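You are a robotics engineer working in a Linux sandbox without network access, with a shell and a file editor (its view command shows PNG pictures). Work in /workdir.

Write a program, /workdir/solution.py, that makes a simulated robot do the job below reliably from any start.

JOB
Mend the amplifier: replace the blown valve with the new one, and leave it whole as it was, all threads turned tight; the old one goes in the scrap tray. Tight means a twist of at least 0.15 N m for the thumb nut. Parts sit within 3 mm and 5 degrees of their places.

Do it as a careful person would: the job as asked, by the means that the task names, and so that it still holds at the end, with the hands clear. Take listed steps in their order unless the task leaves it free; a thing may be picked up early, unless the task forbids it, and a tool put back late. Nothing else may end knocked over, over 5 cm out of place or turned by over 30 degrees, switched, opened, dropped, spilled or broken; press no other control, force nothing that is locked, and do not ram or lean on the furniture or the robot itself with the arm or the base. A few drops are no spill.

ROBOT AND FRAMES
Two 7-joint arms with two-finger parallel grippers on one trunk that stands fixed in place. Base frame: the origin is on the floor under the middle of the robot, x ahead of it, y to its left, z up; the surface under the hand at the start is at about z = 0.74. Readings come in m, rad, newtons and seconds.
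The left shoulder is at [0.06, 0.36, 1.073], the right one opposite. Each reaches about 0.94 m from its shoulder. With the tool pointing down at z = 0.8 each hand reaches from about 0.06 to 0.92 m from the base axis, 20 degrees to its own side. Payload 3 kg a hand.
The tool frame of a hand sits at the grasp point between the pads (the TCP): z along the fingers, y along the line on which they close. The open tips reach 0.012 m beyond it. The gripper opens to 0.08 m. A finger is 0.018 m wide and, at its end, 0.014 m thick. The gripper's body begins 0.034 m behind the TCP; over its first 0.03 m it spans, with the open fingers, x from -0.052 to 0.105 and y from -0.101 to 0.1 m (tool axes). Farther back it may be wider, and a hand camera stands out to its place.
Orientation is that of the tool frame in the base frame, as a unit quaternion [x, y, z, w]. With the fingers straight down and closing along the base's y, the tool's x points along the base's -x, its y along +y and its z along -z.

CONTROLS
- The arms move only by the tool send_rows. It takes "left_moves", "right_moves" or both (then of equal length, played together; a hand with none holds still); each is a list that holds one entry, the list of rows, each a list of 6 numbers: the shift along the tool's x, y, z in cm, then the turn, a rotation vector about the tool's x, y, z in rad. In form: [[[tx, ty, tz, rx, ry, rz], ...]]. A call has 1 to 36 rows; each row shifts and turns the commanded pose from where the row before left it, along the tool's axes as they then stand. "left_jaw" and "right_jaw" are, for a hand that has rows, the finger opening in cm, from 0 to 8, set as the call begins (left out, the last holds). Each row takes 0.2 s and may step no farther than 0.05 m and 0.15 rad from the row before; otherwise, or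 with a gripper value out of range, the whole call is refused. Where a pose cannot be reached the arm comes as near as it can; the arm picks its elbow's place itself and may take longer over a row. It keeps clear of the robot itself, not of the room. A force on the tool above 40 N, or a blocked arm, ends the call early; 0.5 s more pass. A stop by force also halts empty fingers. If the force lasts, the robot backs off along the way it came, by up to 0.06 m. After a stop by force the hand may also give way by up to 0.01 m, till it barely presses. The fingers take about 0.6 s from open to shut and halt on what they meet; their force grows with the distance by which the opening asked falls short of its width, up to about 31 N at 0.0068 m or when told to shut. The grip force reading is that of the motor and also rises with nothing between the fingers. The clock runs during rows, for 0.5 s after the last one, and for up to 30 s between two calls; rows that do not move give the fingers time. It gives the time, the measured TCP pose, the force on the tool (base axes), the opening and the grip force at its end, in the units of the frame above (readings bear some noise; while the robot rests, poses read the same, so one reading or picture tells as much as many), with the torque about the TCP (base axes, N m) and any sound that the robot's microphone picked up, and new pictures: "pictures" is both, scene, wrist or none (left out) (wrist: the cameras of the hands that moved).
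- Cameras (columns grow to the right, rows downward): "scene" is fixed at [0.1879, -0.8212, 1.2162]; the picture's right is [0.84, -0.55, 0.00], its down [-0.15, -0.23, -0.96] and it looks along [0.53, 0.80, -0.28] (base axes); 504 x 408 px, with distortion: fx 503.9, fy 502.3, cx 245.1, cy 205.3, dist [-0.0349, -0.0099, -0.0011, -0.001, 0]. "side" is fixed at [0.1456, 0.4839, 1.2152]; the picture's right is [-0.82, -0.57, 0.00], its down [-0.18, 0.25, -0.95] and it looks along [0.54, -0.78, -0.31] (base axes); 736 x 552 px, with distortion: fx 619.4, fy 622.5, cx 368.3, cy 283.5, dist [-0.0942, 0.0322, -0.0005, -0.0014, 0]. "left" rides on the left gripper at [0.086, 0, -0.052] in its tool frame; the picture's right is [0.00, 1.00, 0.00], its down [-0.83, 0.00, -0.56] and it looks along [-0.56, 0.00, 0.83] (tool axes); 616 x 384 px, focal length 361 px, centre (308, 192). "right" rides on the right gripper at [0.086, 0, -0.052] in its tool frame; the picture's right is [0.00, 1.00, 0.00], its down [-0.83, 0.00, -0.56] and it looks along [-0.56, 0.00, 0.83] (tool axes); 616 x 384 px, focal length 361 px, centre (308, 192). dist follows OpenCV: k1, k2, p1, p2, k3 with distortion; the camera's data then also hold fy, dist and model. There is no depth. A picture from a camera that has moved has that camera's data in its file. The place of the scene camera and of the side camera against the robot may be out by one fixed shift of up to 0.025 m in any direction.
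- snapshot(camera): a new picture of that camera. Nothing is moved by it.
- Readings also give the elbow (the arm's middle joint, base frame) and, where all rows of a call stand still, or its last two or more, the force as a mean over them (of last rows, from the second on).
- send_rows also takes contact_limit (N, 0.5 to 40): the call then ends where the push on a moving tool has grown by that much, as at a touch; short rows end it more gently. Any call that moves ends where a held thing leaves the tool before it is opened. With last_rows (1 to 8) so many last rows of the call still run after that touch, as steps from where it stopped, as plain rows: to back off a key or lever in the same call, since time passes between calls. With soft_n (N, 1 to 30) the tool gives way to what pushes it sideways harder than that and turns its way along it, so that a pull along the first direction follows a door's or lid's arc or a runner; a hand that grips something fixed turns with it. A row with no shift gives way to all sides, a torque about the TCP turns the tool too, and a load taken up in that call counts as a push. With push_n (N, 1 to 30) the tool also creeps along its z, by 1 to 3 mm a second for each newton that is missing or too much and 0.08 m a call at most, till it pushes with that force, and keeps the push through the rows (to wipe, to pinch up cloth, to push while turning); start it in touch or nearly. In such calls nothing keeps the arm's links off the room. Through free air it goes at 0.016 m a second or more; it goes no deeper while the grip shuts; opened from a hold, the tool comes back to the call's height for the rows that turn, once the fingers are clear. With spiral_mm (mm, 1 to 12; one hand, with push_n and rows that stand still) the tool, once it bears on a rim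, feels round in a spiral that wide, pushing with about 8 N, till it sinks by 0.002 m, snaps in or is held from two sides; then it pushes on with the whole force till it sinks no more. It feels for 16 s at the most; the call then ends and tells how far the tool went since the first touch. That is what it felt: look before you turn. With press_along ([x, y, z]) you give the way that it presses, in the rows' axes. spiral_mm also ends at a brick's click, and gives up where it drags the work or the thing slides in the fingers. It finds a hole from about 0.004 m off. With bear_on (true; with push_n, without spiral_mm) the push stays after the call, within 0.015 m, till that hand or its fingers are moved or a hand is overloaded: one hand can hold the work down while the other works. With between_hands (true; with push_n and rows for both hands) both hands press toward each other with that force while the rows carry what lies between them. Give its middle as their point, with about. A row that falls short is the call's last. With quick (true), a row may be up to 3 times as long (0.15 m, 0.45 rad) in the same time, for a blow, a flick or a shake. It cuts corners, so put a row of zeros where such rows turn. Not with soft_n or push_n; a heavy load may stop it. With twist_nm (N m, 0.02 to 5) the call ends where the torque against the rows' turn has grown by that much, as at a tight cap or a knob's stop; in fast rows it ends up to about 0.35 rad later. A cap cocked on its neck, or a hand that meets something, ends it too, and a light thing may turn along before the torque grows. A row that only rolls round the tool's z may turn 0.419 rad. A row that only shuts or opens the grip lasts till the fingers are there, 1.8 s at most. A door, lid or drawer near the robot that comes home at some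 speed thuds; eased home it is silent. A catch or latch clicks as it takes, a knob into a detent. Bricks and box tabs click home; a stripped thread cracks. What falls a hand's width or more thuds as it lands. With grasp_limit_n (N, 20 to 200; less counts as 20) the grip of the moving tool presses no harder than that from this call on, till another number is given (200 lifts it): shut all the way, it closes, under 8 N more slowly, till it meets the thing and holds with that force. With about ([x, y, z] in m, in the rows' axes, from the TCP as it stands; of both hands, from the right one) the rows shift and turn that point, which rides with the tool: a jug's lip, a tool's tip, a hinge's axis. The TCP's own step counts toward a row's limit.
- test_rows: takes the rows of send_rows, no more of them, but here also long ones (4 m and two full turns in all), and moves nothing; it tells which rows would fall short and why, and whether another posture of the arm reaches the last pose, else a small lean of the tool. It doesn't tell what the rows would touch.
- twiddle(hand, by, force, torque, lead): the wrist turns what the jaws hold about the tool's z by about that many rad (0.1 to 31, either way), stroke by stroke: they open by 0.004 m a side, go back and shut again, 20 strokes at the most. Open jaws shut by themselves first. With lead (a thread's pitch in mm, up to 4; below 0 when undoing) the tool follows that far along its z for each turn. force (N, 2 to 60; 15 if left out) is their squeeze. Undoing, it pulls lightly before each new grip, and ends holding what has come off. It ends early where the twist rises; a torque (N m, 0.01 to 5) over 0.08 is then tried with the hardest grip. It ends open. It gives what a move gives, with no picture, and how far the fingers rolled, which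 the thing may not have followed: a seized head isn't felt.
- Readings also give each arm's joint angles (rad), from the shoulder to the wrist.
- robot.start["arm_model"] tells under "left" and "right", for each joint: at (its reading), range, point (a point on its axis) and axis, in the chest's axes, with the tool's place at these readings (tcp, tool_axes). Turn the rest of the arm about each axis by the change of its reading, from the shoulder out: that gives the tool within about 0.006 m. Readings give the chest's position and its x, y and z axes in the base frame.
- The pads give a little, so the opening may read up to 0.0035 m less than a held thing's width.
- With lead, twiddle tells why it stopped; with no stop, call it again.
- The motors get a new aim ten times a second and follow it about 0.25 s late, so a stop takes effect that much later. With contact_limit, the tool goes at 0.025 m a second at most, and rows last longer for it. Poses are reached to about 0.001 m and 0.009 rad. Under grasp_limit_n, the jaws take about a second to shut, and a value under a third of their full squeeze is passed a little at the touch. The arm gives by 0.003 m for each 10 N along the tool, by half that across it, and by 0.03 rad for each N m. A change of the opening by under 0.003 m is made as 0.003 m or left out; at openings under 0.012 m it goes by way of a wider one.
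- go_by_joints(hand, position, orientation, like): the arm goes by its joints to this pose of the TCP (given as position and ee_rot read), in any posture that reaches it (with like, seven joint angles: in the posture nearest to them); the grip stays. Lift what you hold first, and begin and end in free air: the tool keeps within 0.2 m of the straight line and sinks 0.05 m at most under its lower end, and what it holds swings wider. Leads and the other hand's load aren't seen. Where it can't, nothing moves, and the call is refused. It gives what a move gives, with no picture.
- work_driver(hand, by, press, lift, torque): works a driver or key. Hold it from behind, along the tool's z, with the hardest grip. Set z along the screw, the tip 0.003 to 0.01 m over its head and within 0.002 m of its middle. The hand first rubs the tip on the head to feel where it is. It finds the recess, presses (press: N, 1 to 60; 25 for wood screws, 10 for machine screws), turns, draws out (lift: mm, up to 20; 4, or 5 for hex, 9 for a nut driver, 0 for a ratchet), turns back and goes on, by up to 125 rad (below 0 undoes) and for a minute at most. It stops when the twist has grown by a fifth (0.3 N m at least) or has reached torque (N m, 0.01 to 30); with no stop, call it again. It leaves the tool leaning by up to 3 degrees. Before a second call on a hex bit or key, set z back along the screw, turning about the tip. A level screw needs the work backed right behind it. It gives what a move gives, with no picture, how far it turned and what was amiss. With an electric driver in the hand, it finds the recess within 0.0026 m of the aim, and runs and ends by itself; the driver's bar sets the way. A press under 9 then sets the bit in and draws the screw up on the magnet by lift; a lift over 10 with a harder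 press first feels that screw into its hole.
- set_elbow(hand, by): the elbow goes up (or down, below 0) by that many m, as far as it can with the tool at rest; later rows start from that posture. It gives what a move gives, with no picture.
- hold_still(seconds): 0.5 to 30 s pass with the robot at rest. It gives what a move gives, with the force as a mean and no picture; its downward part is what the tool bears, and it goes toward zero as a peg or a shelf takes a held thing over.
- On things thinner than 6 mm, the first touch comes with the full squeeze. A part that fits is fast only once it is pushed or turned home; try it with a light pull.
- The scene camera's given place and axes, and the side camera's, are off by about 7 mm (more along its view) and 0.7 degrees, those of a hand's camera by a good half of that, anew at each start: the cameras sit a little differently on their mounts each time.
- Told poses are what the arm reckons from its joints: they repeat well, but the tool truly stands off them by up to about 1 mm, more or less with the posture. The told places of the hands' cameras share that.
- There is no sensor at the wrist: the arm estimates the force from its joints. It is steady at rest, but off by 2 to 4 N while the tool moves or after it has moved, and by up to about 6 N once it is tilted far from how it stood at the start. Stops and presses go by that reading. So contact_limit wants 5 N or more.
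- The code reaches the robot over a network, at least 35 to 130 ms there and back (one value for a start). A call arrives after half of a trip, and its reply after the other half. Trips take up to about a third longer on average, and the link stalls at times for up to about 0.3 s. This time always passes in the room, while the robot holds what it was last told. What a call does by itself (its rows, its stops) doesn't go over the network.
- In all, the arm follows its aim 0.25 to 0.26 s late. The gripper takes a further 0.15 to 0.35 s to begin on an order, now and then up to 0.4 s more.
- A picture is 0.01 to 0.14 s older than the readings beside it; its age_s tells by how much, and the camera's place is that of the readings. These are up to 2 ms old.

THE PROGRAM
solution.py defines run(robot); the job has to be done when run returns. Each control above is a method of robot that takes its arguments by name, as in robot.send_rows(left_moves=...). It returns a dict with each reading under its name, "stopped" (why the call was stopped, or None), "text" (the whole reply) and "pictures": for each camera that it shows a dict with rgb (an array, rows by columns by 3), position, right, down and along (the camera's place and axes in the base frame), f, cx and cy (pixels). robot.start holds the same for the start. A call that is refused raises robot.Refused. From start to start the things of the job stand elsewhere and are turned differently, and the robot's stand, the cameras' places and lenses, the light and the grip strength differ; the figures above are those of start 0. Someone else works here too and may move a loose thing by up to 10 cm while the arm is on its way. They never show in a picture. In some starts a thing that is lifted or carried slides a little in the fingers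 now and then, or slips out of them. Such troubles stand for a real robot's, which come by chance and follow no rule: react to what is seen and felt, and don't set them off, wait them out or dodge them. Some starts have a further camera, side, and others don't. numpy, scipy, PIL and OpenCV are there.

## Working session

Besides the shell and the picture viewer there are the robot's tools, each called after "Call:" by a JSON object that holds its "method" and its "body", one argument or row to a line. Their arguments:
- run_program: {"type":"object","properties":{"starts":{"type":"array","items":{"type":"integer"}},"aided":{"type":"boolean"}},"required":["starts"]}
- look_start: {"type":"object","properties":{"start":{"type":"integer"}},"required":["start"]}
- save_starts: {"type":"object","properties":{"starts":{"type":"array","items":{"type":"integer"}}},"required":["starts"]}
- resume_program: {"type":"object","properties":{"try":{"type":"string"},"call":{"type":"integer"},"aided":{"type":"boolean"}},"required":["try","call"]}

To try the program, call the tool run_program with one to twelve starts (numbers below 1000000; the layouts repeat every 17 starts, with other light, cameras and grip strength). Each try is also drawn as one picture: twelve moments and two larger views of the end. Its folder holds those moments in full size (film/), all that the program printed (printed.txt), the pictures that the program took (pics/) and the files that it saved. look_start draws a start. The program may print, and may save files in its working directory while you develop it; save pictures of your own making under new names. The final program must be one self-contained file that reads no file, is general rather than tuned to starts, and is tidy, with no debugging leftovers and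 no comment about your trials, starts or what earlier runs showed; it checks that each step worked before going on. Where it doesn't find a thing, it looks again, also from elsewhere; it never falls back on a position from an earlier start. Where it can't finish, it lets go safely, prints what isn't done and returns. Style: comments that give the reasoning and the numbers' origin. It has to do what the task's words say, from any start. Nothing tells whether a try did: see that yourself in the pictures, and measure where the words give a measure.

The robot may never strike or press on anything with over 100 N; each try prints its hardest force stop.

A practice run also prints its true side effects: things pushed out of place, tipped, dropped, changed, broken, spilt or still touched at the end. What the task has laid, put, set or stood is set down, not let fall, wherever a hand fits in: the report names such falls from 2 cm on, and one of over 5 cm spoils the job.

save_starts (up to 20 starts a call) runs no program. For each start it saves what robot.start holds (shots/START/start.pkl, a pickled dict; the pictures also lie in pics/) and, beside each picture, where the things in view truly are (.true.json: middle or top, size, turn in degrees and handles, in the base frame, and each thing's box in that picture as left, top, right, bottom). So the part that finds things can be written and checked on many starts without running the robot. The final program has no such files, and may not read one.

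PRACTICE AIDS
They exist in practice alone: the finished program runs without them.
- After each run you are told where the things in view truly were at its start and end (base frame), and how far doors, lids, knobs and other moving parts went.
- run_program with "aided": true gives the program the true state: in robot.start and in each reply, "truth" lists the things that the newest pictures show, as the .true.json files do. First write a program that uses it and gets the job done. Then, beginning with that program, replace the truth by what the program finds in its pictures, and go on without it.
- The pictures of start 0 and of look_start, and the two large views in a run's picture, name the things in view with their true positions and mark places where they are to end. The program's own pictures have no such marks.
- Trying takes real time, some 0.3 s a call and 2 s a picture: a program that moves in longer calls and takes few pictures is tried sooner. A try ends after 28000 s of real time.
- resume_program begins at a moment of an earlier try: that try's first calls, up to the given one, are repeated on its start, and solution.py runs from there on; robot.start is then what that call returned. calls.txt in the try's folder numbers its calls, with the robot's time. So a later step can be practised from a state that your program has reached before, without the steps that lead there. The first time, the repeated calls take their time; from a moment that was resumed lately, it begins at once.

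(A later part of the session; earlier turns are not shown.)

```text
   REL valve holder [0.521, -0.322, 0.751] [-0.      0.0006  0.0715] -67.0 0
t=35.9 right go[0.521, -0.322, 0.843] p=[0.5211, -0.322, 0.8424] yaw=1.576 q7=-1.464 F=[1.0, 2.3, -1.8] T=[-0.24, 0.08, -0.08] o=0.0281 g=33.2 
   REL valve [0.521, -0.323, 0.814] [0.001  0.0001 0.0284] -67.0 1
   REL valve holder [0.521, -0.322, 0.751] [ 0.0001 -0.      0.0914] -67.0 0
t=37.7 right go[0.521, -0.322, 1.033] p=[0.5194, -0.3212, 1.0331] yaw=1.568 q7=-1.501 F=[-1.6, 1.2, -1.1] T=[-0.06, 0.05, 0.05] o=0.0281 g=33.1 
   REL valve [0.519, -0.322, 1.005] [0.0007 0.0006 0.0281] -68.0 0
   REL valve holder [0.521, -0.322, 0.751] [-0.     -0.      0.2821] -67.0 0
t=39.6 right go[0.706, -0.195, 1.04] p=[0.7049, -0.1942, 1.0404] yaw=1.576 q7=-1.272 F=[0.6, 1.8, -0.1] T=[-0.11, -0.04, 0.07] o=0.0281 g=32.5 
   REL valve [0.705, -0.195, 1.012] [0.0007 0.     0.0284] -67.0 0
   REL valve holder [0.521, -0.322, 0.751] [0.1255 0.1858 0.2892] -67.0 0
t=41.6 right go[0.521, -0.322, 1.033] p=[0.5204, -0.322, 1.0327] yaw=1.568 q7=-1.506 F=[-0.3, 2.2, -0.6] T=[-0.24, 0.02, 0.12] o=0.0281 g=33.0 
   REL valve [0.52, -0.323, 1.004] [0.001  0.0003 0.0287] -68.0 1
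   REL valve holder [0.521, -0.322, 0.751] [-0.0004 -0.0018  0.2817] -67.0 0
t=43.2 right go[0.521, -0.322, 0.853] p=[0.521, -0.3213, 0.8523] yaw=1.569 q7=-1.464 F=[-0.9, 1.5, -2.8] T=[-0.04, -0.21, 0.0] o=0.028 g=33.2 
   REL valve [0.521, -0.322, 0.824] [ 0.0008 -0.      0.0283] -68.0 1
   REL valve holder [0.521, -0.322, 0.751] [ 0.001  -0.      0.1013] -67.0 0
t=45.5 right go[0.521, -0.322, 0.823] p=[0.5215, -0.3214, 0.8229] yaw=1.569 q7=-1.449 F=[0.8, 2.2, 0.7] T=[-0.15, -0.01, -0.02] o=0.028 g=32.7 
t=46.6 right jaw0.05 p=[0.5214, -0.3214, 0.8229] yaw=1.569 q7=-1.449 F=[0.9, 2.3, 1.0] T=[-0.16, 0.0, -0.01] o=0.05 g=0.0 
t=47.6 right go[0.521, -0.322, 0.903] p=[0.5212, -0.3219, 0.9026] yaw=1.569 q7=-1.487 F=[1.9, 1.5, -1.4] T=[-0.14, 0.25, -0.06] o=0.05 g=0.0 
   REL valve [0.521, -0.322, 0.794] [0.0004 0.0002 0.1086] -68.0 0
   REL valve holder [0.521, -0.322, 0.751] [0.0005 0.0002 0.1516] -67.0 0

start 9: the program ran to its end; ended at 40 s after 45 calls; force stops 0; side effects: none; picture: runs/012_start9/film.png
truly, at the start (base frame, m): valve retainer middle [0.756, -0.195, 0.884], turned -90.0 degrees; valve cage middle [0.756, -0.195, 0.864], turned -90.0 degrees; valve middle [0.756, -0.15, 0.837], turned -90.0 degrees; valve middle [0.633, -0.397, 0.794], turned -98.0 degrees; thumb nut middle [0.756, -0.195, 0.895], turned -90.0 degrees; thumb nut middle [0.756, -0.094, 0.922], turned -90.0 degrees; thumb nut middle [0.756, -0.296, 0.922], turned -90.0 degrees; blown valve middle [0.756, -0.24, 0.837], turned -90.0 degrees; scrap top [0.616, -0.069, 0.744], turned -91.0 degrees; diffuser block middle [0.565, -0.485, 0.757], turned -90.0 degrees; diffuser block middle [0.641, -0.483, 0.781], turned -96.0 degrees; valve holder middle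 [0.633, -0.397, 0.751], turned -98.0 degrees; red plug middle [0.654, 0.206, 0.746], turned 90.0 degrees; red plug middle [0.654, 0.244, 0.746], turned 90.0 degrees; orange plug middle [0.654, 0.278, 0.746], turned 90.0 degrees; diffuser block middle [0.565, -0.56, 0.757], turned -84.0 degrees
truly, at the end (base frame, m): valve retainer middle [0.756, -0.195, 0.884], turned -90.0 degrees; valve cage middle [0.756, -0.195, 0.864], turned -90.0 degrees; valve middle [0.756, -0.15, 0.837], turned -90.0 degrees; valve middle [0.634, -0.397, 0.794], turned -98.0 degrees; thumb nut middle [0.756, -0.195, 0.895], turned -90.0 degrees; thumb nut middle [0.756, -0.094, 0.922], turned -90.0 degrees; thumb nut middle [0.756, -0.296, 0.922], turned -90.0 degrees; blown valve middle [0.756, -0.24, 0.837], turned -90.0 degrees; scrap top [0.616, -0.069, 0.744], turned -91.0 degrees; diffuser block middle [0.641, -0.483, 0.781], turned -96.0 degrees; valve holder middle [0.633, -0.397, 0.751], turned -98.0 degrees; diffuser block middle [0.717, -0.483, 0.781], turned -91.0 degrees; diffuser block middle [0.565, -0.485, 0.757], turned -90.0 degrees; diffuser block middle [0.638, -0.56, 0.769], turned -87.0 degrees; diffuser block middle [0.793, -0.48, 0.793], turned -95.0 degrees; diffuser block middle [0.565, -0.56, 0.757], turned -84.0 degrees
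0.794] -98.0 0 [0.748, 0.84]
     valve holder [0.633, -0.397, 0.751] -98.0 0 [0.74, 0.762]
t=25.4 right go[0.633, -0.397, 0.823] p=[0.6328, -0.3972, 0.8225] yaw=1.568 q7=-1.518 F=[0.5, 1.4, 1.4] T=[-0.08, 0.1, -0.01] o=0.05 g=0.1 
t=27.0 right jaw0 p=[0.6328, -0.3973, 0.8225] yaw=1.568 q7=-1.518 F=[0.6, 1.3, 1.3] T=[-0.07, 0.08, -0.01] o=0.0278 g=44.3 
   REL valve [0.633, -0.397, 0.794] [-0.0003 -0.0002  0.0285] -98.0 0
   REL valve holder [0.633, -0.397, 0.751] [-0.0002 -0.0001  0.0715] -98.0 0
t=28.6 right go[0.633, -0.397, 0.843] p=[0.6327, -0.3974, 0.8426] yaw=1.568 q7=-1.529 F=[1.4, -0.4, -1.2] T=[-0.02, 0.28, -0.13] o=0.0281 g=44.5 
   REL valve [0.633, -0.397, 0.814] [-0.0004 -0.0003  0.0286] -98.0 0
   REL valve holder [0.633, -0.397, 0.751] [-0.0003 -0.0002  0.0916] -98.0 0
t=30.2 right go[0.633, -0.397, 1.033] p=[0.6325, -0.397, 1.0328] yaw=1.568 q7=-1.611 F=[-0.3, 0.0, 0.7] T=[0.05, 0.1, -0.25] o=0.0281 g=44.1 
   REL valve [0.633, -0.397, 1.005] [ 0.     -0.0005  0.0278] -98.0 0
   REL valve holder [0.633, -0.397, 0.751] [ 0.0004 -0.0009  0.2818] -98.0 0
t=32.0 right go[0.756, -0.195, 1.04] p=[0.7564, -0.1949, 1.0387] yaw=1.574 q7=-1.243 F=[-0.4, 0.1, -1.5] T=[-0.1, 0.01, -0.13] o=0.0281 g=44.2 
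   REL valve [0.756, -0.195, 1.01] [0.     0.0003 0.0287] -98.0 0
   REL valve holder [0.633, -0.397, 0.751] [0.2009 0.1232 0.2886] -98.0 0
t=33.9 right go[0.633, -0.397, 1.033] p=[0.6328, -0.3971, 1.0327] yaw=1.576 q7=-1.614 F=[0.1, 1.8, -1.2] T=[-0.24, 0.15, -0.09] o=0.0281 g=44.3 
   REL valve [0.633, -0.397, 1.005] [-0.0001 -0.0003  0.0277] -98.0 0
   REL valve holder [0.633, -0.397, 0.751] [-0.0005 -0.0014  0.2817] -98.0 0
t=35.5 right go[0.633, -0.397, 0.853] p=[0.6335, -0.3963, 0.8537] yaw=1.565 q7=-1.529 F=[-0.2, 1.4, -1.0] T=[-0.2, 0.12, -0.18] o=0.0281 g=43.5 
   REL valve [0.634, -0.396, 0.825] [-0.0003 -0.0004  0.0287] -98.0 1
   REL valve holder [0.633, -0.397, 0.751] [0.0006 0.0009 0.1027] -98.0 0
t=37.7 right go[0.633, -0.397, 0.823] p=[0.6335, -0.3971, 0.823] yaw=1.565 q7=-1.515 F=[0.5, 0.1, 0.3] T=[-0.09, 0.22, 0.03] o=0.0281 g=43.8 
t=38.6 right jaw0.05 p=[0.6335, -0.397, 0.8231] yaw=1.574 q7=-1.52 F=[0.3, 0.2, 0.4] T=[-0.18, 0.14, -0.03] o=0.05 g=0.0 
t=39.6 right go[0.633, -0.397, 0.903] p=[0.6332, -0.3976, 0.9022] yaw=1.571 q7=-1.56 F=[1.1, 1.9, 0.1] T=[-0.2, 0.22, -0.07] o=0.05 g=0.1 
   REL valve [0.634, -0.397, 0.794] [-0.0006 -0.0005  0.1082] -98.0 0
   REL valve holder [0.633, -0.397, 0.751] [-0.0006  0.0006  0.1512] -98.0 0

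start 10: the program ran to its end; ended at 41 s after 45 calls; force stops 0; side effects: none; picture: runs/012_start10/film.png
truly, at the start (base frame, m): valve retainer middle [0.656, 0.005, 0.884], turned -90.0 degrees; valve cage middle [0.656, 0.005, 0.864], turned -90.0 degrees; valve middle [0.656, 0.05, 0.837], turned -90.0 degrees; valve middle [0.534, -0.173, 0.794], turned -89.0 degrees; thumb nut middle [0.656, 0.005, 0.895], turned -90.0 degrees; thumb nut middle [0.656, 0.106, 0.922], turned -90.0 degrees; thumb nut middle [0.656, -0.096, 0.922], turned -90.0 degrees; blown valve middle [0.656, -0.04, 0.837], turned -90.0 degrees; scrap top [0.502, -0.033, 0.744], turned -168.0 degrees; diffuser block middle [0.541, -0.283, 0.781], turned -96.0 degrees; diffuser block middle [0.617, -0.283, 0.781], turned -91.0 degrees; diffuser block middle [0.538, -0.36, 0.769], turned -87.0 degrees; diffuser block middle [0.693, -0.28, 0.793], turned -95.0 degrees; diffuser block middle [0.465, -0.285, 0.757], turned -90.0 degrees; diffuser block middle [0.465, -0.36, 0.757], turned -84.0 degrees; valve holder middle [0.534, -0.173, 0.751], turned -89.0 degrees
truly, at the end (base frame, m): valve retainer middle [0.656, 0.005, 0.884], turned -90.0 degrees; valve cage middle [0.656, 0.005, 0.864], turned -90.0 degrees; valve middle [0.656, 0.05, 0.837], turned -90.0 degrees; valve middle [0.534, -0.173, 0.794], turned -89.0 degrees; thumb nut middle [0.656, 0.005, 0.895], turned -90.0 degrees; thumb nut middle [0.656, 0.106, 0.922], turned -90.0 degrees; thumb nut middle [0.656, -0.096, 0.922], turned -90.0 degrees; blown valve middle [0.656, -0.04, 0.837], turned -90.0 degrees; scrap top [0.502, -0.033, 0.744], turned -168.0 degrees; valve holder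 middle [0.534, -0.173, 0.751], turned -89.0 degrees; diffuser block middle [0.541, -0.283, 0.781], turned -96.0 degrees; diffuser block middle [0.617, -0.283, 0.781], turned -91.0 degrees; diffuser block middle [0.465, -0.285, 0.757], turned -90.0 degrees; scrap tray middle [0.502, -0.033, 0.757], turned -168.0 degrees; diffuser block middle [0.693, -0.28, 0.793], turned -95.0 degrees; diffuser block middle [0.538, -0.36, 0.769], turned -87.0 degrees
1] -89.0 0 [0.74, 0.762]
     scrap tray [0.502, -0.033, 0.757] -168.0 0 [0.74, 0.775]
t=25.8 left go[0.534, -0.173, 0.823] p=[0.5341, -0.1731, 0.823] yaw=-1.568 q7=-0.463 F=[0.5, -0.7, 0.8] T=[0.13, 0.16, 0.26] o=0.05 g=0.0 
t=27.7 left jaw0 p=[0.5341, -0.1731, 0.823] yaw=-1.568 q7=-0.463 F=[0.6, -0.7, 0.8] T=[0.13, 0.16, 0.27] o=0.0279 g=45.3 
   REL valve [0.534, -0.173, 0.794] [ 0.0001 -0.0002  0.029 ] -89.0 0
   REL valve holder [0.534, -0.173, 0.751] [-0.     -0.0004  0.072 ] -89.0 0
t=29.6 left go[0.534, -0.173, 0.843] p=[0.534, -0.1735, 0.8425] yaw=-1.569 q7=-0.476 F=[1.5, -0.5, -0.7] T=[-0.06, 0.41, -0.02] o=0.0281 g=44.6 
   REL valve [0.534, -0.173, 0.814] [0.0007 0.0001 0.0285] -89.0 1
   REL valve holder [0.534, -0.173, 0.751] [0.001  0.0003 0.0915] -89.0 0
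t=31.2 left go[0.534, -0.173, 1.033] p=[0.5343, -0.1735, 1.0334] yaw=-1.568 q7=-0.534 F=[0.1, -1.3, -1.5] T=[0.05, 0.15, 0.01] o=0.0281 g=45.0 
   REL valve [0.534, -0.173, 1.004] [ 0.0004 -0.0003  0.0294] -89.0 1
   REL valve holder [0.534, -0.173, 0.751] [-7.000e-04  1.000e-04  2.824e-01] -89.0 0
t=33.2 left go[0.656, 0.005, 1.04] p=[0.6561, 0.0042, 1.0388] yaw=-1.571 q7=-0.867 F=[-0.2, -1.1, -0.7] T=[-0.02, 0.15, 0.15] o=0.0281 g=45.4 
   REL valve [0.656, 0.005, 1.01] [ 0.0008 -0.      0.0288] -89.0 1
   REL valve holder [0.534, -0.173, 0.751] [-0.1772 -0.1213  0.2881] -89.0 0
t=35.1 left go[0.534, -0.173, 1.033] p=[0.5348, -0.1725, 1.0324] yaw=-1.569 q7=-0.543 F=[0.6, -0.4, 1.2] T=[0.04, 0.19, 0.1] o=0.0281 g=45.0 
   REL valve [0.534, -0.173, 1.003] [-0.0006 -0.0008  0.0294] -89.0 1
   REL valve holder [0.534, -0.173, 0.751] [-0.0013 -0.0008  0.2814] -89.0 0
t=36.8 left go[0.534, -0.173, 0.853] p=[0.5341, -0.1731, 0.8527] yaw=-1.568 q7=-0.468 F=[0.3, 0.0, 1.4] T=[0.01, 0.27, 0.14] o=0.0281 g=45.3 
   REL valve [0.534, -0.173, 0.824] [ 0.0001 -0.0002  0.0287] -89.0 0
   REL valve holder [0.534, -0.173, 0.751] [ 0.0002 -0.0005  0.1017] -89.0 0
t=39.1 left go[0.534, -0.173, 0.823] p=[0.5338, -0.1735, 0.8233] yaw=-1.571 q7=-0.461 F=[0.3, -1.0, 0.5] T=[0.12, 0.27, 0.1] o=0.0281 g=45.1 
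t=40.3 left jaw0.05 p=[0.534, -0.1734, 0.8233] yaw=-1.571 q7=-0.461 F=[0.4, -1.0, 0.8] T=[0.12, 0.28, 0.1] o=0.0502 g=0.0 
t=41.3 left go[0.534, -0.173, 0.903] p=[0.5343, -0.173, 0.9027] yaw=-1.569 q7=-0.49 F=[0.1, -1.0, -1.4] T=[0.05, 0.15, 0.11] o=0.0502 g=0.0 
   REL valve [0.534, -0.173, 0.794] [ 0.0002 -0.0005  0.1087] -89.0 0
   REL valve holder [0.534, -0.173, 0.751] [ 0.0002 -0.0005  0.1517] -89.0 0

start 11: the program ran to its end; ended at 41 s after 45 calls; force stops 0; side effects: none; picture: runs/012_start11/film.png
truly, at the start (base frame, m): valve retainer middle [0.656, -0.195, 0.884], turned -90.0 degrees; valve cage middle [0.656, -0.195, 0.864], turned -90.0 degrees; valve middle [0.656, -0.15, 0.837], turned -90.0 degrees; valve middle [0.494, -0.334, 0.794], turned -93.0 degrees; thumb nut middle [0.656, -0.195, 0.895], turned -90.0 degrees; thumb nut middle [0.656, -0.094, 0.922], turned -90.0 degrees; thumb nut middle [0.656, -0.296, 0.922], turned -90.0 degrees; blown valve middle [0.656, -0.24, 0.837], turned -90.0 degrees; scrap top [0.498, -0.041, 0.744], turned -82.0 degrees; diffuser block middle [0.541, -0.483, 0.781], turned -96.0 degrees; red patch lead middle [0.653, 0.225, 0.743]; diffuser block middle [0.617, -0.483, 0.781], turned -91.0 degrees; diffuser block middle [0.693, -0.48, 0.793], turned -95.0 degrees; red plug middle [0.554, 0.206, 0.746], turned 90.0 degrees; red plug middle [0.554, 0.244, 0.746], turned 90.0 degrees; valve holder middle [0.494, -0.334, 0.751], turned -93.0 degrees
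truly, at the end (base frame, m): valve retainer middle [0.656, -0.195, 0.884], turned -90.0 degrees; valve cage middle [0.656, -0.195, 0.864], turned -90.0 degrees; valve middle [0.656, -0.15, 0.837], turned -90.0 degrees; valve middle [0.492, -0.335, 0.794], turned -93.0 degrees; thumb nut middle [0.656, -0.195, 0.895], turned -90.0 degrees; thumb nut middle [0.656, -0.094, 0.922], turned -90.0 degrees; thumb nut middle [0.656, -0.296, 0.922], turned -90.0 degrees; blown valve middle [0.656, -0.24, 0.837], turned -90.0 degrees; scrap top [0.498, -0.041, 0.744], turned -82.0 degrees; valve holder middle [0.494, -0.334, 0.751], turned -93.0 degrees; diffuser block middle [0.541, -0.483, 0.781], turned -96.0 degrees; diffuser block middle [0.465, -0.485, 0.757], turned -90.0 degrees; diffuser block middle [0.617, -0.483, 0.781], turned -91.0 degrees; diffuser block middle [0.538, -0.56, 0.769], turned -87.0 degrees; diffuser block middle [0.465, -0.56, 0.757], turned -84.0 degrees; diffuser block middle [0.693, -0.48, 0.793], turned -95.0 degrees
    valve holder [0.494, -0.334, 0.751] -93.0 0 [0.74, 0.762]
t=24.7 right go[0.494, -0.334, 0.823] p=[0.4946, -0.3342, 0.8229] yaw=1.565 q7=-1.543 F=[-2.1, -1.3, 0.2] T=[0.06, -0.37, -0.06] o=0.05 g=0.0 
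t=26.4 right jaw0 p=[0.4946, -0.3343, 0.8229] yaw=1.565 q7=-1.543 F=[-2.1, -1.4, 0.1] T=[0.05, -0.37, -0.05] o=0.0279 g=38.3 
   REL valve [0.494, -0.334, 0.794] [-0.0002  0.0006  0.0289] -93.0 0
   REL valve holder [0.494, -0.334, 0.751] [-0.0001  0.0006  0.0719] -93.0 0
t=28.0 right go[0.494, -0.334, 0.843] p=[0.4941, -0.3346, 0.8428] yaw=1.574 q7=-1.539 F=[0.2, -3.9, -2.3] T=[0.5, -0.13, -0.04] o=0.0281 g=38.2 
   REL valve [0.494, -0.335, 0.814] [0.0004 0.0001 0.0288] -93.0 0
   REL valve holder [0.494, -0.334, 0.751] [-0.0005  0.0002  0.0918] -93.0 0
t=29.6 right go[0.494, -0.334, 1.033] p=[0.4941, -0.3332, 1.0332] yaw=1.574 q7=-1.492 F=[0.5, -1.1, -0.5] T=[0.24, -0.26, -0.18] o=0.0281 g=37.7 
   REL valve [0.494, -0.333, 1.004] [-0.0002  0.0001  0.0292] -93.0 0
   REL valve holder [0.494, -0.334, 0.751] [8.000e-04 1.000e-04 2.822e-01] -93.0 0
t=32.2 right go[0.656, -0.195, 1.04] p=[0.6564, -0.1948, 1.0391] yaw=1.576 q7=-1.3 F=[0.0, -0.5, -0.2] T=[0.12, -0.31, -0.03] o=0.0281 g=37.3 
   REL valve [0.656, -0.195, 1.01] [0.0002 0.0004 0.0291] -93.0 0
   REL valve holder [0.494, -0.334, 0.751] [0.1387 0.1636 0.2877] -93.0 0
t=34.7 right go[0.494, -0.334, 1.033] p=[0.4949, -0.3322, 1.0332] yaw=1.571 q7=-1.487 F=[-0.5, -3.7, -0.2] T=[0.45, -0.27, -0.06] o=0.0281 g=37.9 
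   REL valve [0.494, -0.332, 1.004] [-0.0003  0.0008  0.0292] -93.0 1
   REL valve holder [0.494, -0.334, 0.751] [1.000e-03 1.000e-04 2.822e-01] -93.0 0
t=37.0 right go[0.494, -0.334, 0.853] p=[0.4941, -0.3343, 0.8532] yaw=1.571 q7=-1.52 F=[-0.2, -0.4, -0.3] T=[0.1, -0.08, 0.0] o=0.0281 g=37.0 
   REL valve [0.493, -0.334, 0.825] [-0.0003  0.0011  0.0282] -93.0 1
   REL valve holder [0.494, -0.334, 0.751] [-0.0004 -0.      0.1022] -93.0 0
t=39.2 right go[0.494, -0.334, 0.823] p=[0.4935, -0.3347, 0.8233] yaw=1.571 q7=-1.532 F=[-0.4, -0.8, 1.2] T=[0.21, -0.22, 0.07] o=0.0281 g=38.0 
t=40.4 right jaw0.05 p=[0.4935, -0.3346, 0.8233] yaw=1.571 q7=-1.532 F=[-0.2, -0.8, 1.4] T=[0.21, -0.21, 0.07] o=0.0502 g=0.1 
t=41.3 right go[0.494, -0.334, 0.903] p=[0.4929, -0.3338, 0.903] yaw=1.569 q7=-1.503 F=[-0.5, 0.3, -1.7] T=[-0.08, -0.26, -0.03] o=0.0502 g=0.1 
   REL valve [0.492, -0.335, 0.794] [0.001  0.0007 0.109 ] -93.0 0
   REL valve holder [0.494, -0.334, 0.751] [-0.     -0.0013  0.152 ] -93.0 0

start 12: the program ran to its end; ended at 45 s after 45 calls; force stops 0; side effects: none; picture: runs/012_start12/film.png
truly, at the start (base frame, m): valve retainer middle [0.656, 0.005, 0.884], turned -90.0 degrees; valve cage middle [0.656, 0.005, 0.864], turned -90.0 degrees; valve middle [0.656, 0.05, 0.837], turned -90.0 degrees; valve middle [0.478, -0.138, 0.794], turned -81.0 degrees; thumb nut middle [0.656, 0.005, 0.895], turned -90.0 degrees; thumb nut middle [0.656, 0.106, 0.922], turned -90.0 degrees; thumb nut middle [0.656, -0.096, 0.922], turned -90.0 degrees; blown valve middle [0.656, -0.04, 0.837], turned -90.0 degrees; scrap top [0.517, 0.069, 0.744], turned -112.0 degrees; diffuser block middle [0.617, -0.283, 0.781], turned -91.0 degrees;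 diffuser block middle [0.541, -0.283, 0.781], turned -96.0 degrees; diffuser block middle [0.693, -0.28, 0.793], turned -95.0 degrees; diffuser block middle [0.769, -0.28, 0.793], turned -92.0 degrees; diffuser block middle [0.538, -0.36, 0.769], turned -87.0 degrees; diffuser block middle [0.465, -0.285, 0.757], turned -90.0 degrees; valve holder middle [0.478, -0.138, 0.751], turned -81.0 degrees
truly, at the end (base frame, m): valve retainer middle [0.656, 0.005, 0.884], turned -90.0 degrees; valve cage middle [0.656, 0.005, 0.864], turned -90.0 degrees; valve middle [0.656, 0.05, 0.837], turned -90.0 degrees; valve middle [0.478, -0.137, 0.794], turned -80.0 degrees; thumb nut middle [0.656, 0.005, 0.895], turned -90.0 degrees; thumb nut middle [0.656, 0.106, 0.922], turned -90.0 degrees; thumb nut middle [0.656, -0.096, 0.922], turned -90.0 degrees; blown valve middle [0.656, -0.04, 0.837], turned -90.0 degrees; scrap top [0.517, 0.069, 0.744], turned -112.0 degrees; valve holder middle [0.478, -0.138, 0.751], turned -81.0 degrees; diffuser block middle [0.541, -0.283, 0.781], turned -96.0 degrees; diffuser block middle [0.465, -0.285, 0.757], turned -90.0 degrees; diffuser block middle [0.617, -0.283, 0.781], turned -91.0 degrees; scrap tray middle [0.517, 0.069, 0.757], turned -112.0 degrees; diffuser block middle [0.465, -0.36, 0.757], turned -84.0 degrees; diffuser block middle [0.538, -0.36, 0.769], turned -87.0 degrees
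74, 0.762]
     scrap tray [0.517, 0.069, 0.757] -112.0 0 [0.74, 0.775]
t=29.5 left go[0.478, -0.138, 0.823] p=[0.4778, -0.1384, 0.8228] yaw=-1.572 q7=-0.379 F=[2.3, -0.5, 1.3] T=[-0.05, 0.24, -0.01] o=0.0502 g=0.1 
t=31.2 left jaw0 p=[0.4778, -0.1385, 0.8225] yaw=-1.572 q7=-0.379 F=[2.8, -0.2, 1.7] T=[-0.08, 0.31, -0.01] o=0.0277 g=36.8 
   REL valve [0.478, -0.138, 0.794] [0.0006 0.0002 0.0285] -81.0 0
   REL valve holder [0.478, -0.138, 0.751] [0.0007 0.0002 0.0715] -81.0 0
t=33.0 left go[0.478, -0.138, 0.843] p=[0.478, -0.1383, 0.8427] yaw=-1.572 q7=-0.391 F=[-0.3, 0.7, -1.2] T=[-0.26, -0.14, -0.1] o=0.0277 g=37.1 
   REL valve [0.478, -0.138, 0.814] [ 0.0004 -0.      0.0287] -81.0 0
   REL valve holder [0.478, -0.138, 0.751] [ 0.0006 -0.      0.0917] -81.0 0
t=34.8 left go[0.478, -0.138, 1.033] p=[0.4785, -0.1382, 1.0333] yaw=-1.571 q7=-0.517 F=[0.5, -0.7, -0.9] T=[-0.04, -0.08, -0.16] o=0.0277 g=36.9 
   REL valve [0.478, -0.138, 1.005] [ 0.0003 -0.0005  0.0283] -81.0 0
   REL valve holder [0.478, -0.138, 0.751] [ 0.001  -0.0005  0.2823] -81.0 0
t=36.7 left go[0.656, 0.005, 1.04] p=[0.655, 0.0048, 1.0401] yaw=-1.568 q7=-0.846 F=[-0.2, -0.9, -0.5] T=[-0.09, 0.07, -0.08] o=0.0277 g=36.7 
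   REL valve [0.655, 0.005, 1.011] [0.0002 0.     0.0291] -80.0 1
   REL valve holder [0.478, -0.138, 0.751] [-0.1423 -0.1774  0.2891] -81.0 0
t=38.6 left go[0.478, -0.138, 1.033] p=[0.4782, -0.1379, 1.0328] yaw=-1.565 q7=-0.504 F=[0.8, -0.4, 0.8] T=[-0.04, 0.07, -0.01] o=0.0277 g=37.3 
   REL valve [0.478, -0.138, 1.004] [-0.0001 -0.0002  0.0288] -80.0 0
   REL valve holder [0.478, -0.138, 0.751] [-0.0005 -0.0006  0.2818] -81.0 0
t=40.4 left go[0.478, -0.138, 0.853] p=[0.478, -0.1383, 0.8523] yaw=-1.574 q7=-0.405 F=[0.3, -0.9, -0.2] T=[-0.01, 0.01, -0.07] o=0.0277 g=37.1 
   REL valve [0.478, -0.138, 0.824] [0.0002 0.     0.0283] -81.0 0
   REL valve holder [0.478, -0.138, 0.751] [-1.000e-04  1.000e-04  1.013e-01] -81.0 0
t=42.7 left go[0.478, -0.138, 0.823] p=[0.4776, -0.1384, 0.8227] yaw=-1.574 q7=-0.387 F=[0.7, 0.5, -0.1] T=[-0.09, 0.01, 0.07] o=0.0277 g=37.4 
t=43.9 left jaw0.05 p=[0.4779, -0.1381, 0.8228] yaw=-1.565 q7=-0.38 F=[1.7, -0.7, 1.1] T=[0.04, 0.2, -0.12] o=0.0498 g=0.1 
t=44.9 left go[0.478, -0.138, 0.903] p=[0.4779, -0.1378, 0.9028] yaw=-1.565 q7=-0.421 F=[1.5, -1.3, -0.1] T=[0.12, 0.11, -0.12] o=0.0498 g=0.1 
   REL valve [0.478, -0.137, 0.794] [0.0003 0.0003 0.1088] -80.0 0
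   REL valve holder [0.478, -0.138, 0.751] [-0.0008  0.0003  0.1518] -81.0 0
```

```bash
cd /workdir; ls -la; cat motion.py; cat geo.py; cat sheet.py; ls runs; for d in runs/012_start*; do echo $d $(stat -c %y $d/printed.txt); done
```

```text
total 64
drwxr-xr-x  8 agent agent 4096 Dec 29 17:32 .
drwxr-xr-x 22 root  root  4096 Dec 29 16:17 ..
drwxr-xr-x  2 agent agent 4096 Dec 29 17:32 __pycache__
-rw-r--r--  1 agent agent  738 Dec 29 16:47 geo.py
-rw-r--r--  1 agent agent 4958 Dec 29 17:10 lib.py
-rw-r--r--  1 agent agent 5319 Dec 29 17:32 motion.py
drwxr-xr-x  2 agent agent 4096 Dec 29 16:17 pics
drwxr-xr-x 24 agent agent 4096 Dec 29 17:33 runs
-rw-r--r--  1 agent agent  659 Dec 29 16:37 sheet.py
drwxr-xr-x 19 agent agent 4096 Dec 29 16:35 shots
-rw-r--r--  1 agent agent 2508 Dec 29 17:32 solution.py
drwxr-xr-x  3 agent agent 4096 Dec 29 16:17 start0
-rw-r--r--  1 agent agent  644 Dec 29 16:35 summ.py
drwxr-xr-x  2 agent agent 4096 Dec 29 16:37 v
import math, pickle
import numpy as np, cv2
from scipy.spatial.transform import Rotation
DOWN=np.array([[-1.,0,0],[0,1,0],[0,0,-1]])
def rotvec(v): return Rotation.from_rotvec(v).as_matrix()
def rz(a): return rotvec([0,0,a])
def down(yaw=0,lean=0): return rz(yaw)@rotvec([0,lean,0])@DOWN
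def wrap(a): return (a+np.pi)%(2*np.pi)-np.pi
def yaw_of(R): return math.atan2(-R[0,1],R[1,1])
def extra(rep):
    return ' | '.join(l for l in rep['text'].split('\n') if not l.startswith(('left','right','chest','t:')))
class Rig:
    def __init__(s,robot):
        s.robot=robot; s.state=dict(robot.start); s.n=0
        s.left=Hand(s,'left'); s.right=Hand(s,'right')
    def call(s,what,**kw):
        rep=getattr(s.robot,what)(**kw); s.state.update(rep); return rep
    def snap(s,cam,tag=''):
        rep=s.call('snapshot',camera=cam)
        pic=dict(rep['pictures'][cam])
        if cam in('left','right'):
            h=getattr(s,cam); pic.update(tcp=h.p,R=h.R,opening=h.opening,hand=cam)
        pic['truth']=rep.get('truth'); pic['t']=rep.get('t')
        pickle.dump(pic,open(f'p{s.n:03d}_{cam}_{tag}.pkl','wb')); s.n+=1
        return pic
class Hand:
    def __init__(s,rig,name):
        s.rig=rig; s.name=name; s.aim_p=s.p; s.aim_R=s.R
        s.sign=1 if name=='left' else -1
    def get(s,k): return s.rig.state[f'{s.name}_{k}']
    p=property(lambda s:np.array(s.get('position')))
    R=property(lambda s:Rotation.from_quat(s.get('ee_rot')).as_matrix())
    force=property(lambda s:np.array(s.get('ft_force')))
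    opening=property(lambda s:s.get('opening'))
    wrist=property(lambda s:s.get('joint angles')[6])
    def log(s,what,rep):
        print(f"t={rep['t']:.1f} {s.name} {what} p={s.p.tolist()} yaw={yaw_of(s.R):.3f} q7={s.wrist} F={s.get('ft_force')} T={s.get('torque')} o={s.opening} g={s.get('finger_force')}",extra(rep)[:260])
    def send(s,rows,jaw=None,free=True,what='rows',**kw):
        for i in range(0,len(rows),36):
            part=[[float(x) for x in r] for r in rows[i:i+36]]
            a={s.name+'_moves':[part]}
            if jaw is not None: a[s.name+'_jaw']=100*jaw
            p0=s.aim_p
            for r in part:
                s.aim_p=s.aim_p+s.aim_R@np.array(r[:3])/100; s.aim_R=s.aim_R@rotvec(r[3:])
            rep=s.rig.call('send_rows',**a,**kw)
            if rep['stopped']:
                d=s.aim_p-p0
                if "row's line" in rep['stopped'] and np.linalg.norm(d)>1e-6: s.aim_p=p0+d*(d@(s.p-p0))/(d@d)
                else: s.aim_p,s.aim_R=s.p,s.R
                break
            if 'push_n' in kw or 'soft_n' in kw: s.aim_p,s.aim_R=s.p,s.R
            elif free:
                dp=s.p-s.aim_p; dr=Rotation.from_matrix(s.aim_R.T@s.R).as_rotvec()
                s.aim_p=s.aim_p+dp*(1 if np.linalg.norm(dp)>0.003 else 0.4)
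                s.aim_R=s.aim_R@rotvec(dr*(1 if np.linalg.norm(dr)>0.025 else 0.4))
        s.log(what,rep)
        return rep
    def line(s,p0,R0,p,R,step):
        rv=Rotation.from_matrix(R0.T@R).as_rotvec(); d=np.array(p)-p0
        n=max(1,math.ceil(max(np.linalg.norm(d)/step,np.linalg.norm(rv)/0.145)))
        return [list(100*(R0@rotvec(rv*i/n)).T@d/n)+list(rv/n) for i in range(n)]
    def plan(s,p,R,step=0.045):
        p=np.array(p,float); R0=s.aim_R
        turn=wrap(yaw_of(R)-yaw_of(R0))
        sh=np.array([0.06,0.36*s.sign])
        az=lambda q:math.atan2(q[1]-sh[1],q[0]-sh[0])
        swing=az(p)-az(s.aim_p)
        turn=min((turn+k*2*np.pi for k in(-1,0,1)),key=lambda t:abs(s.wrist+s.sign*(t-swing)+0.785)+0.08*abs(t))
        n=max(1,math.ceil(np.linalg.norm(p-s.aim_p)/step))
        along=np.clip(turn,-0.14*n,0.14*n)
        rest=turn-along
        rows=[]
        if abs(rest)>0.1 and R0[2,2]<-0.99:
            k=math.ceil(abs(rest)/0.41); rows+=[[0,0,0,0,0,-rest/k]]*k; R0=R0@rz(-rest)
            return rows+s.line(s.aim_p,R0,p,R,step)
        if abs(turn)>2:
            mid=(s.aim_p+p)/2; Rm=down(yaw_of(R0)+turn/2)
            return s.line(s.aim_p,R0,mid,Rm,step)+s.line(mid,Rm,p,R,step)
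        return s.line(s.aim_p,R0,p,R,step)
    def go(s,p,R=None,step=0.045,jaw=None,tol=None,**kw):
        R=s.aim_R if R is None else R
        rep=s.send(s.plan(p,R,step),jaw,what=f'go{np.round(p,4).tolist()}',**kw)
        for i in range(3):
            if tol is None or rep['stopped'] or (np.linalg.norm(s.p-p)<tol and Rotation.from_matrix(s.R.T@R).magnitude()<0.006): break
            s.aim_p,s.aim_R=s.p,s.R
            rep=s.send(s.line(s.p,s.R,p,R,step),what='fine')
        s.miss=np.linalg.norm(s.p-p)
        return rep
    def test(s,p,R):
        return s.rig.robot.test_rows(**{s.name+'_moves':[[[float(x) for x in r] for r in s.plan(p,R,0.2)[:36]]]})
    def jaw(s,w,**kw): return s.send([[0]*6],w,free=False,what=f'jaw{w}',**kw)
    def roll(s,a,jaw=None,wait=0,**kw):
        n=math.ceil(abs(a)/0.418)
        return s.send([[0]*6]*wait+[[0,0,0,0,0,a/n]]*n,jaw,what=f'roll{a:.2f}',**kw)
CAMP=np.array([0.086,0,-0.052]); CAMA=np.array([-0.5628,0,0.8265])
def view_pose(target,dist,R): return np.array(target)-R@CAMA*dist-R@CAMP
def truth(pic,name): return [t for t in (pic.get('truth') or []) if t['name']==name]
def show(pic,*names):
    for t in pic.get('truth') or []:
        if t['name'] in names: print('    ',t['name'],t.get('centre'),t.get('yaw'),t.get('tilt'),t.get('foot_top_z'))
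import numpy as np, cv2
def proj(pic,P):
    P=np.asarray(P,float)-np.array(pic['position'])
    z=P@np.array(pic['along']); x=P@np.array(pic['right'])/z; y=P@np.array(pic['down'])/z
    if 'dist' in pic:
        k1,k2,p1,p2,k3=pic['dist']; r2=np.minimum(x*x+y*y,2); q=1+k1*r2+k2*r2**2
        x,y=x*q+2*p1*x*y+p2*(r2+2*x*x),y*q+p1*(r2+2*y*y)+2*p2*x*y
    u=pic['cx']+pic['f']*x; v=pic['cy']+pic.get('fy',pic['f'])*y
    return np.stack([np.where(z>0,u,-1e3),v],-1)
def ortho(pic,z,x0,x1,y0,y1,res):
    xs=np.arange(x1,x0,-res); ys=np.arange(y1,y0,-res)
    X,Y=np.meshgrid(xs,ys,indexing='ij')
    uv=proj(pic,np.stack([X,Y,np.full_like(X,z)],-1)).astype(np.float32)
    return cv2.remap(pic['rgb'],uv[...,0],uv[...,1],cv2.INTER_CUBIC)
import sys,glob,pickle,cv2,numpy as np
def sheet(files,out,cols=2,sc=1.5):
    ims=[]
    for f in files:
        im=pickle.load(open(f,'rb'))['rgb'][:,:,::-1] if f.endswith('pkl') else cv2.imread(f)
        im=cv2.resize(im,(int(616*sc),int(384*sc)),interpolation=cv2.INTER_CUBIC if sc>1 else cv2.INTER_AREA).copy()
        cv2.putText(im,f.split('/',1)[-1][-40:],(5,15),0,0.5,(0,255,0),1)
        ims.append(im)
    while len(ims)%cols: ims.append(np.zeros_like(ims[0]))
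    cv2.imwrite(out,np.vstack([np.hstack(ims[i:i+cols]) for i in range(0,len(ims),cols)]))
if __name__=='__main__':
    sheet(sys.argv[3:],'v/o.png',int(sys.argv[1]),float(sys.argv[2]))
002_start0
003_start0
004_start0
005_start0
006_start0
007_start0
008_start0
009_start0
010_start0
011_start0
012_start1
012_start10
012_start11
012_start12
012_start2
012_start3
012_start4
012_start5
012_start6
012_start7
012_start8
012_start9
runs/012_start1 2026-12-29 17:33:21.577020198 +0000
runs/012_start10 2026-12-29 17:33:41.978826572 +0000
runs/012_start11 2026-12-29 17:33:28.770810260 +0000
runs/012_start12 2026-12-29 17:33:38.872458488 +0000
runs/012_start2 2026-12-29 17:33:24.254906579 +0000
runs/012_start3 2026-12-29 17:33:16.958598884 +0000
runs/012_start4 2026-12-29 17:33:22.628028946 +0000
runs/012_start5 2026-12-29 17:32:58.086343219 +0000
runs/012_start6 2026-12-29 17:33:13.688965029 +0000
runs/012_start7 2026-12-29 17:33:14.555815747 +0000
runs/012_start8 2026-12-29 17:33:27.270002869 +0000
runs/012_start9 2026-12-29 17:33:23.443745487 +0000
```

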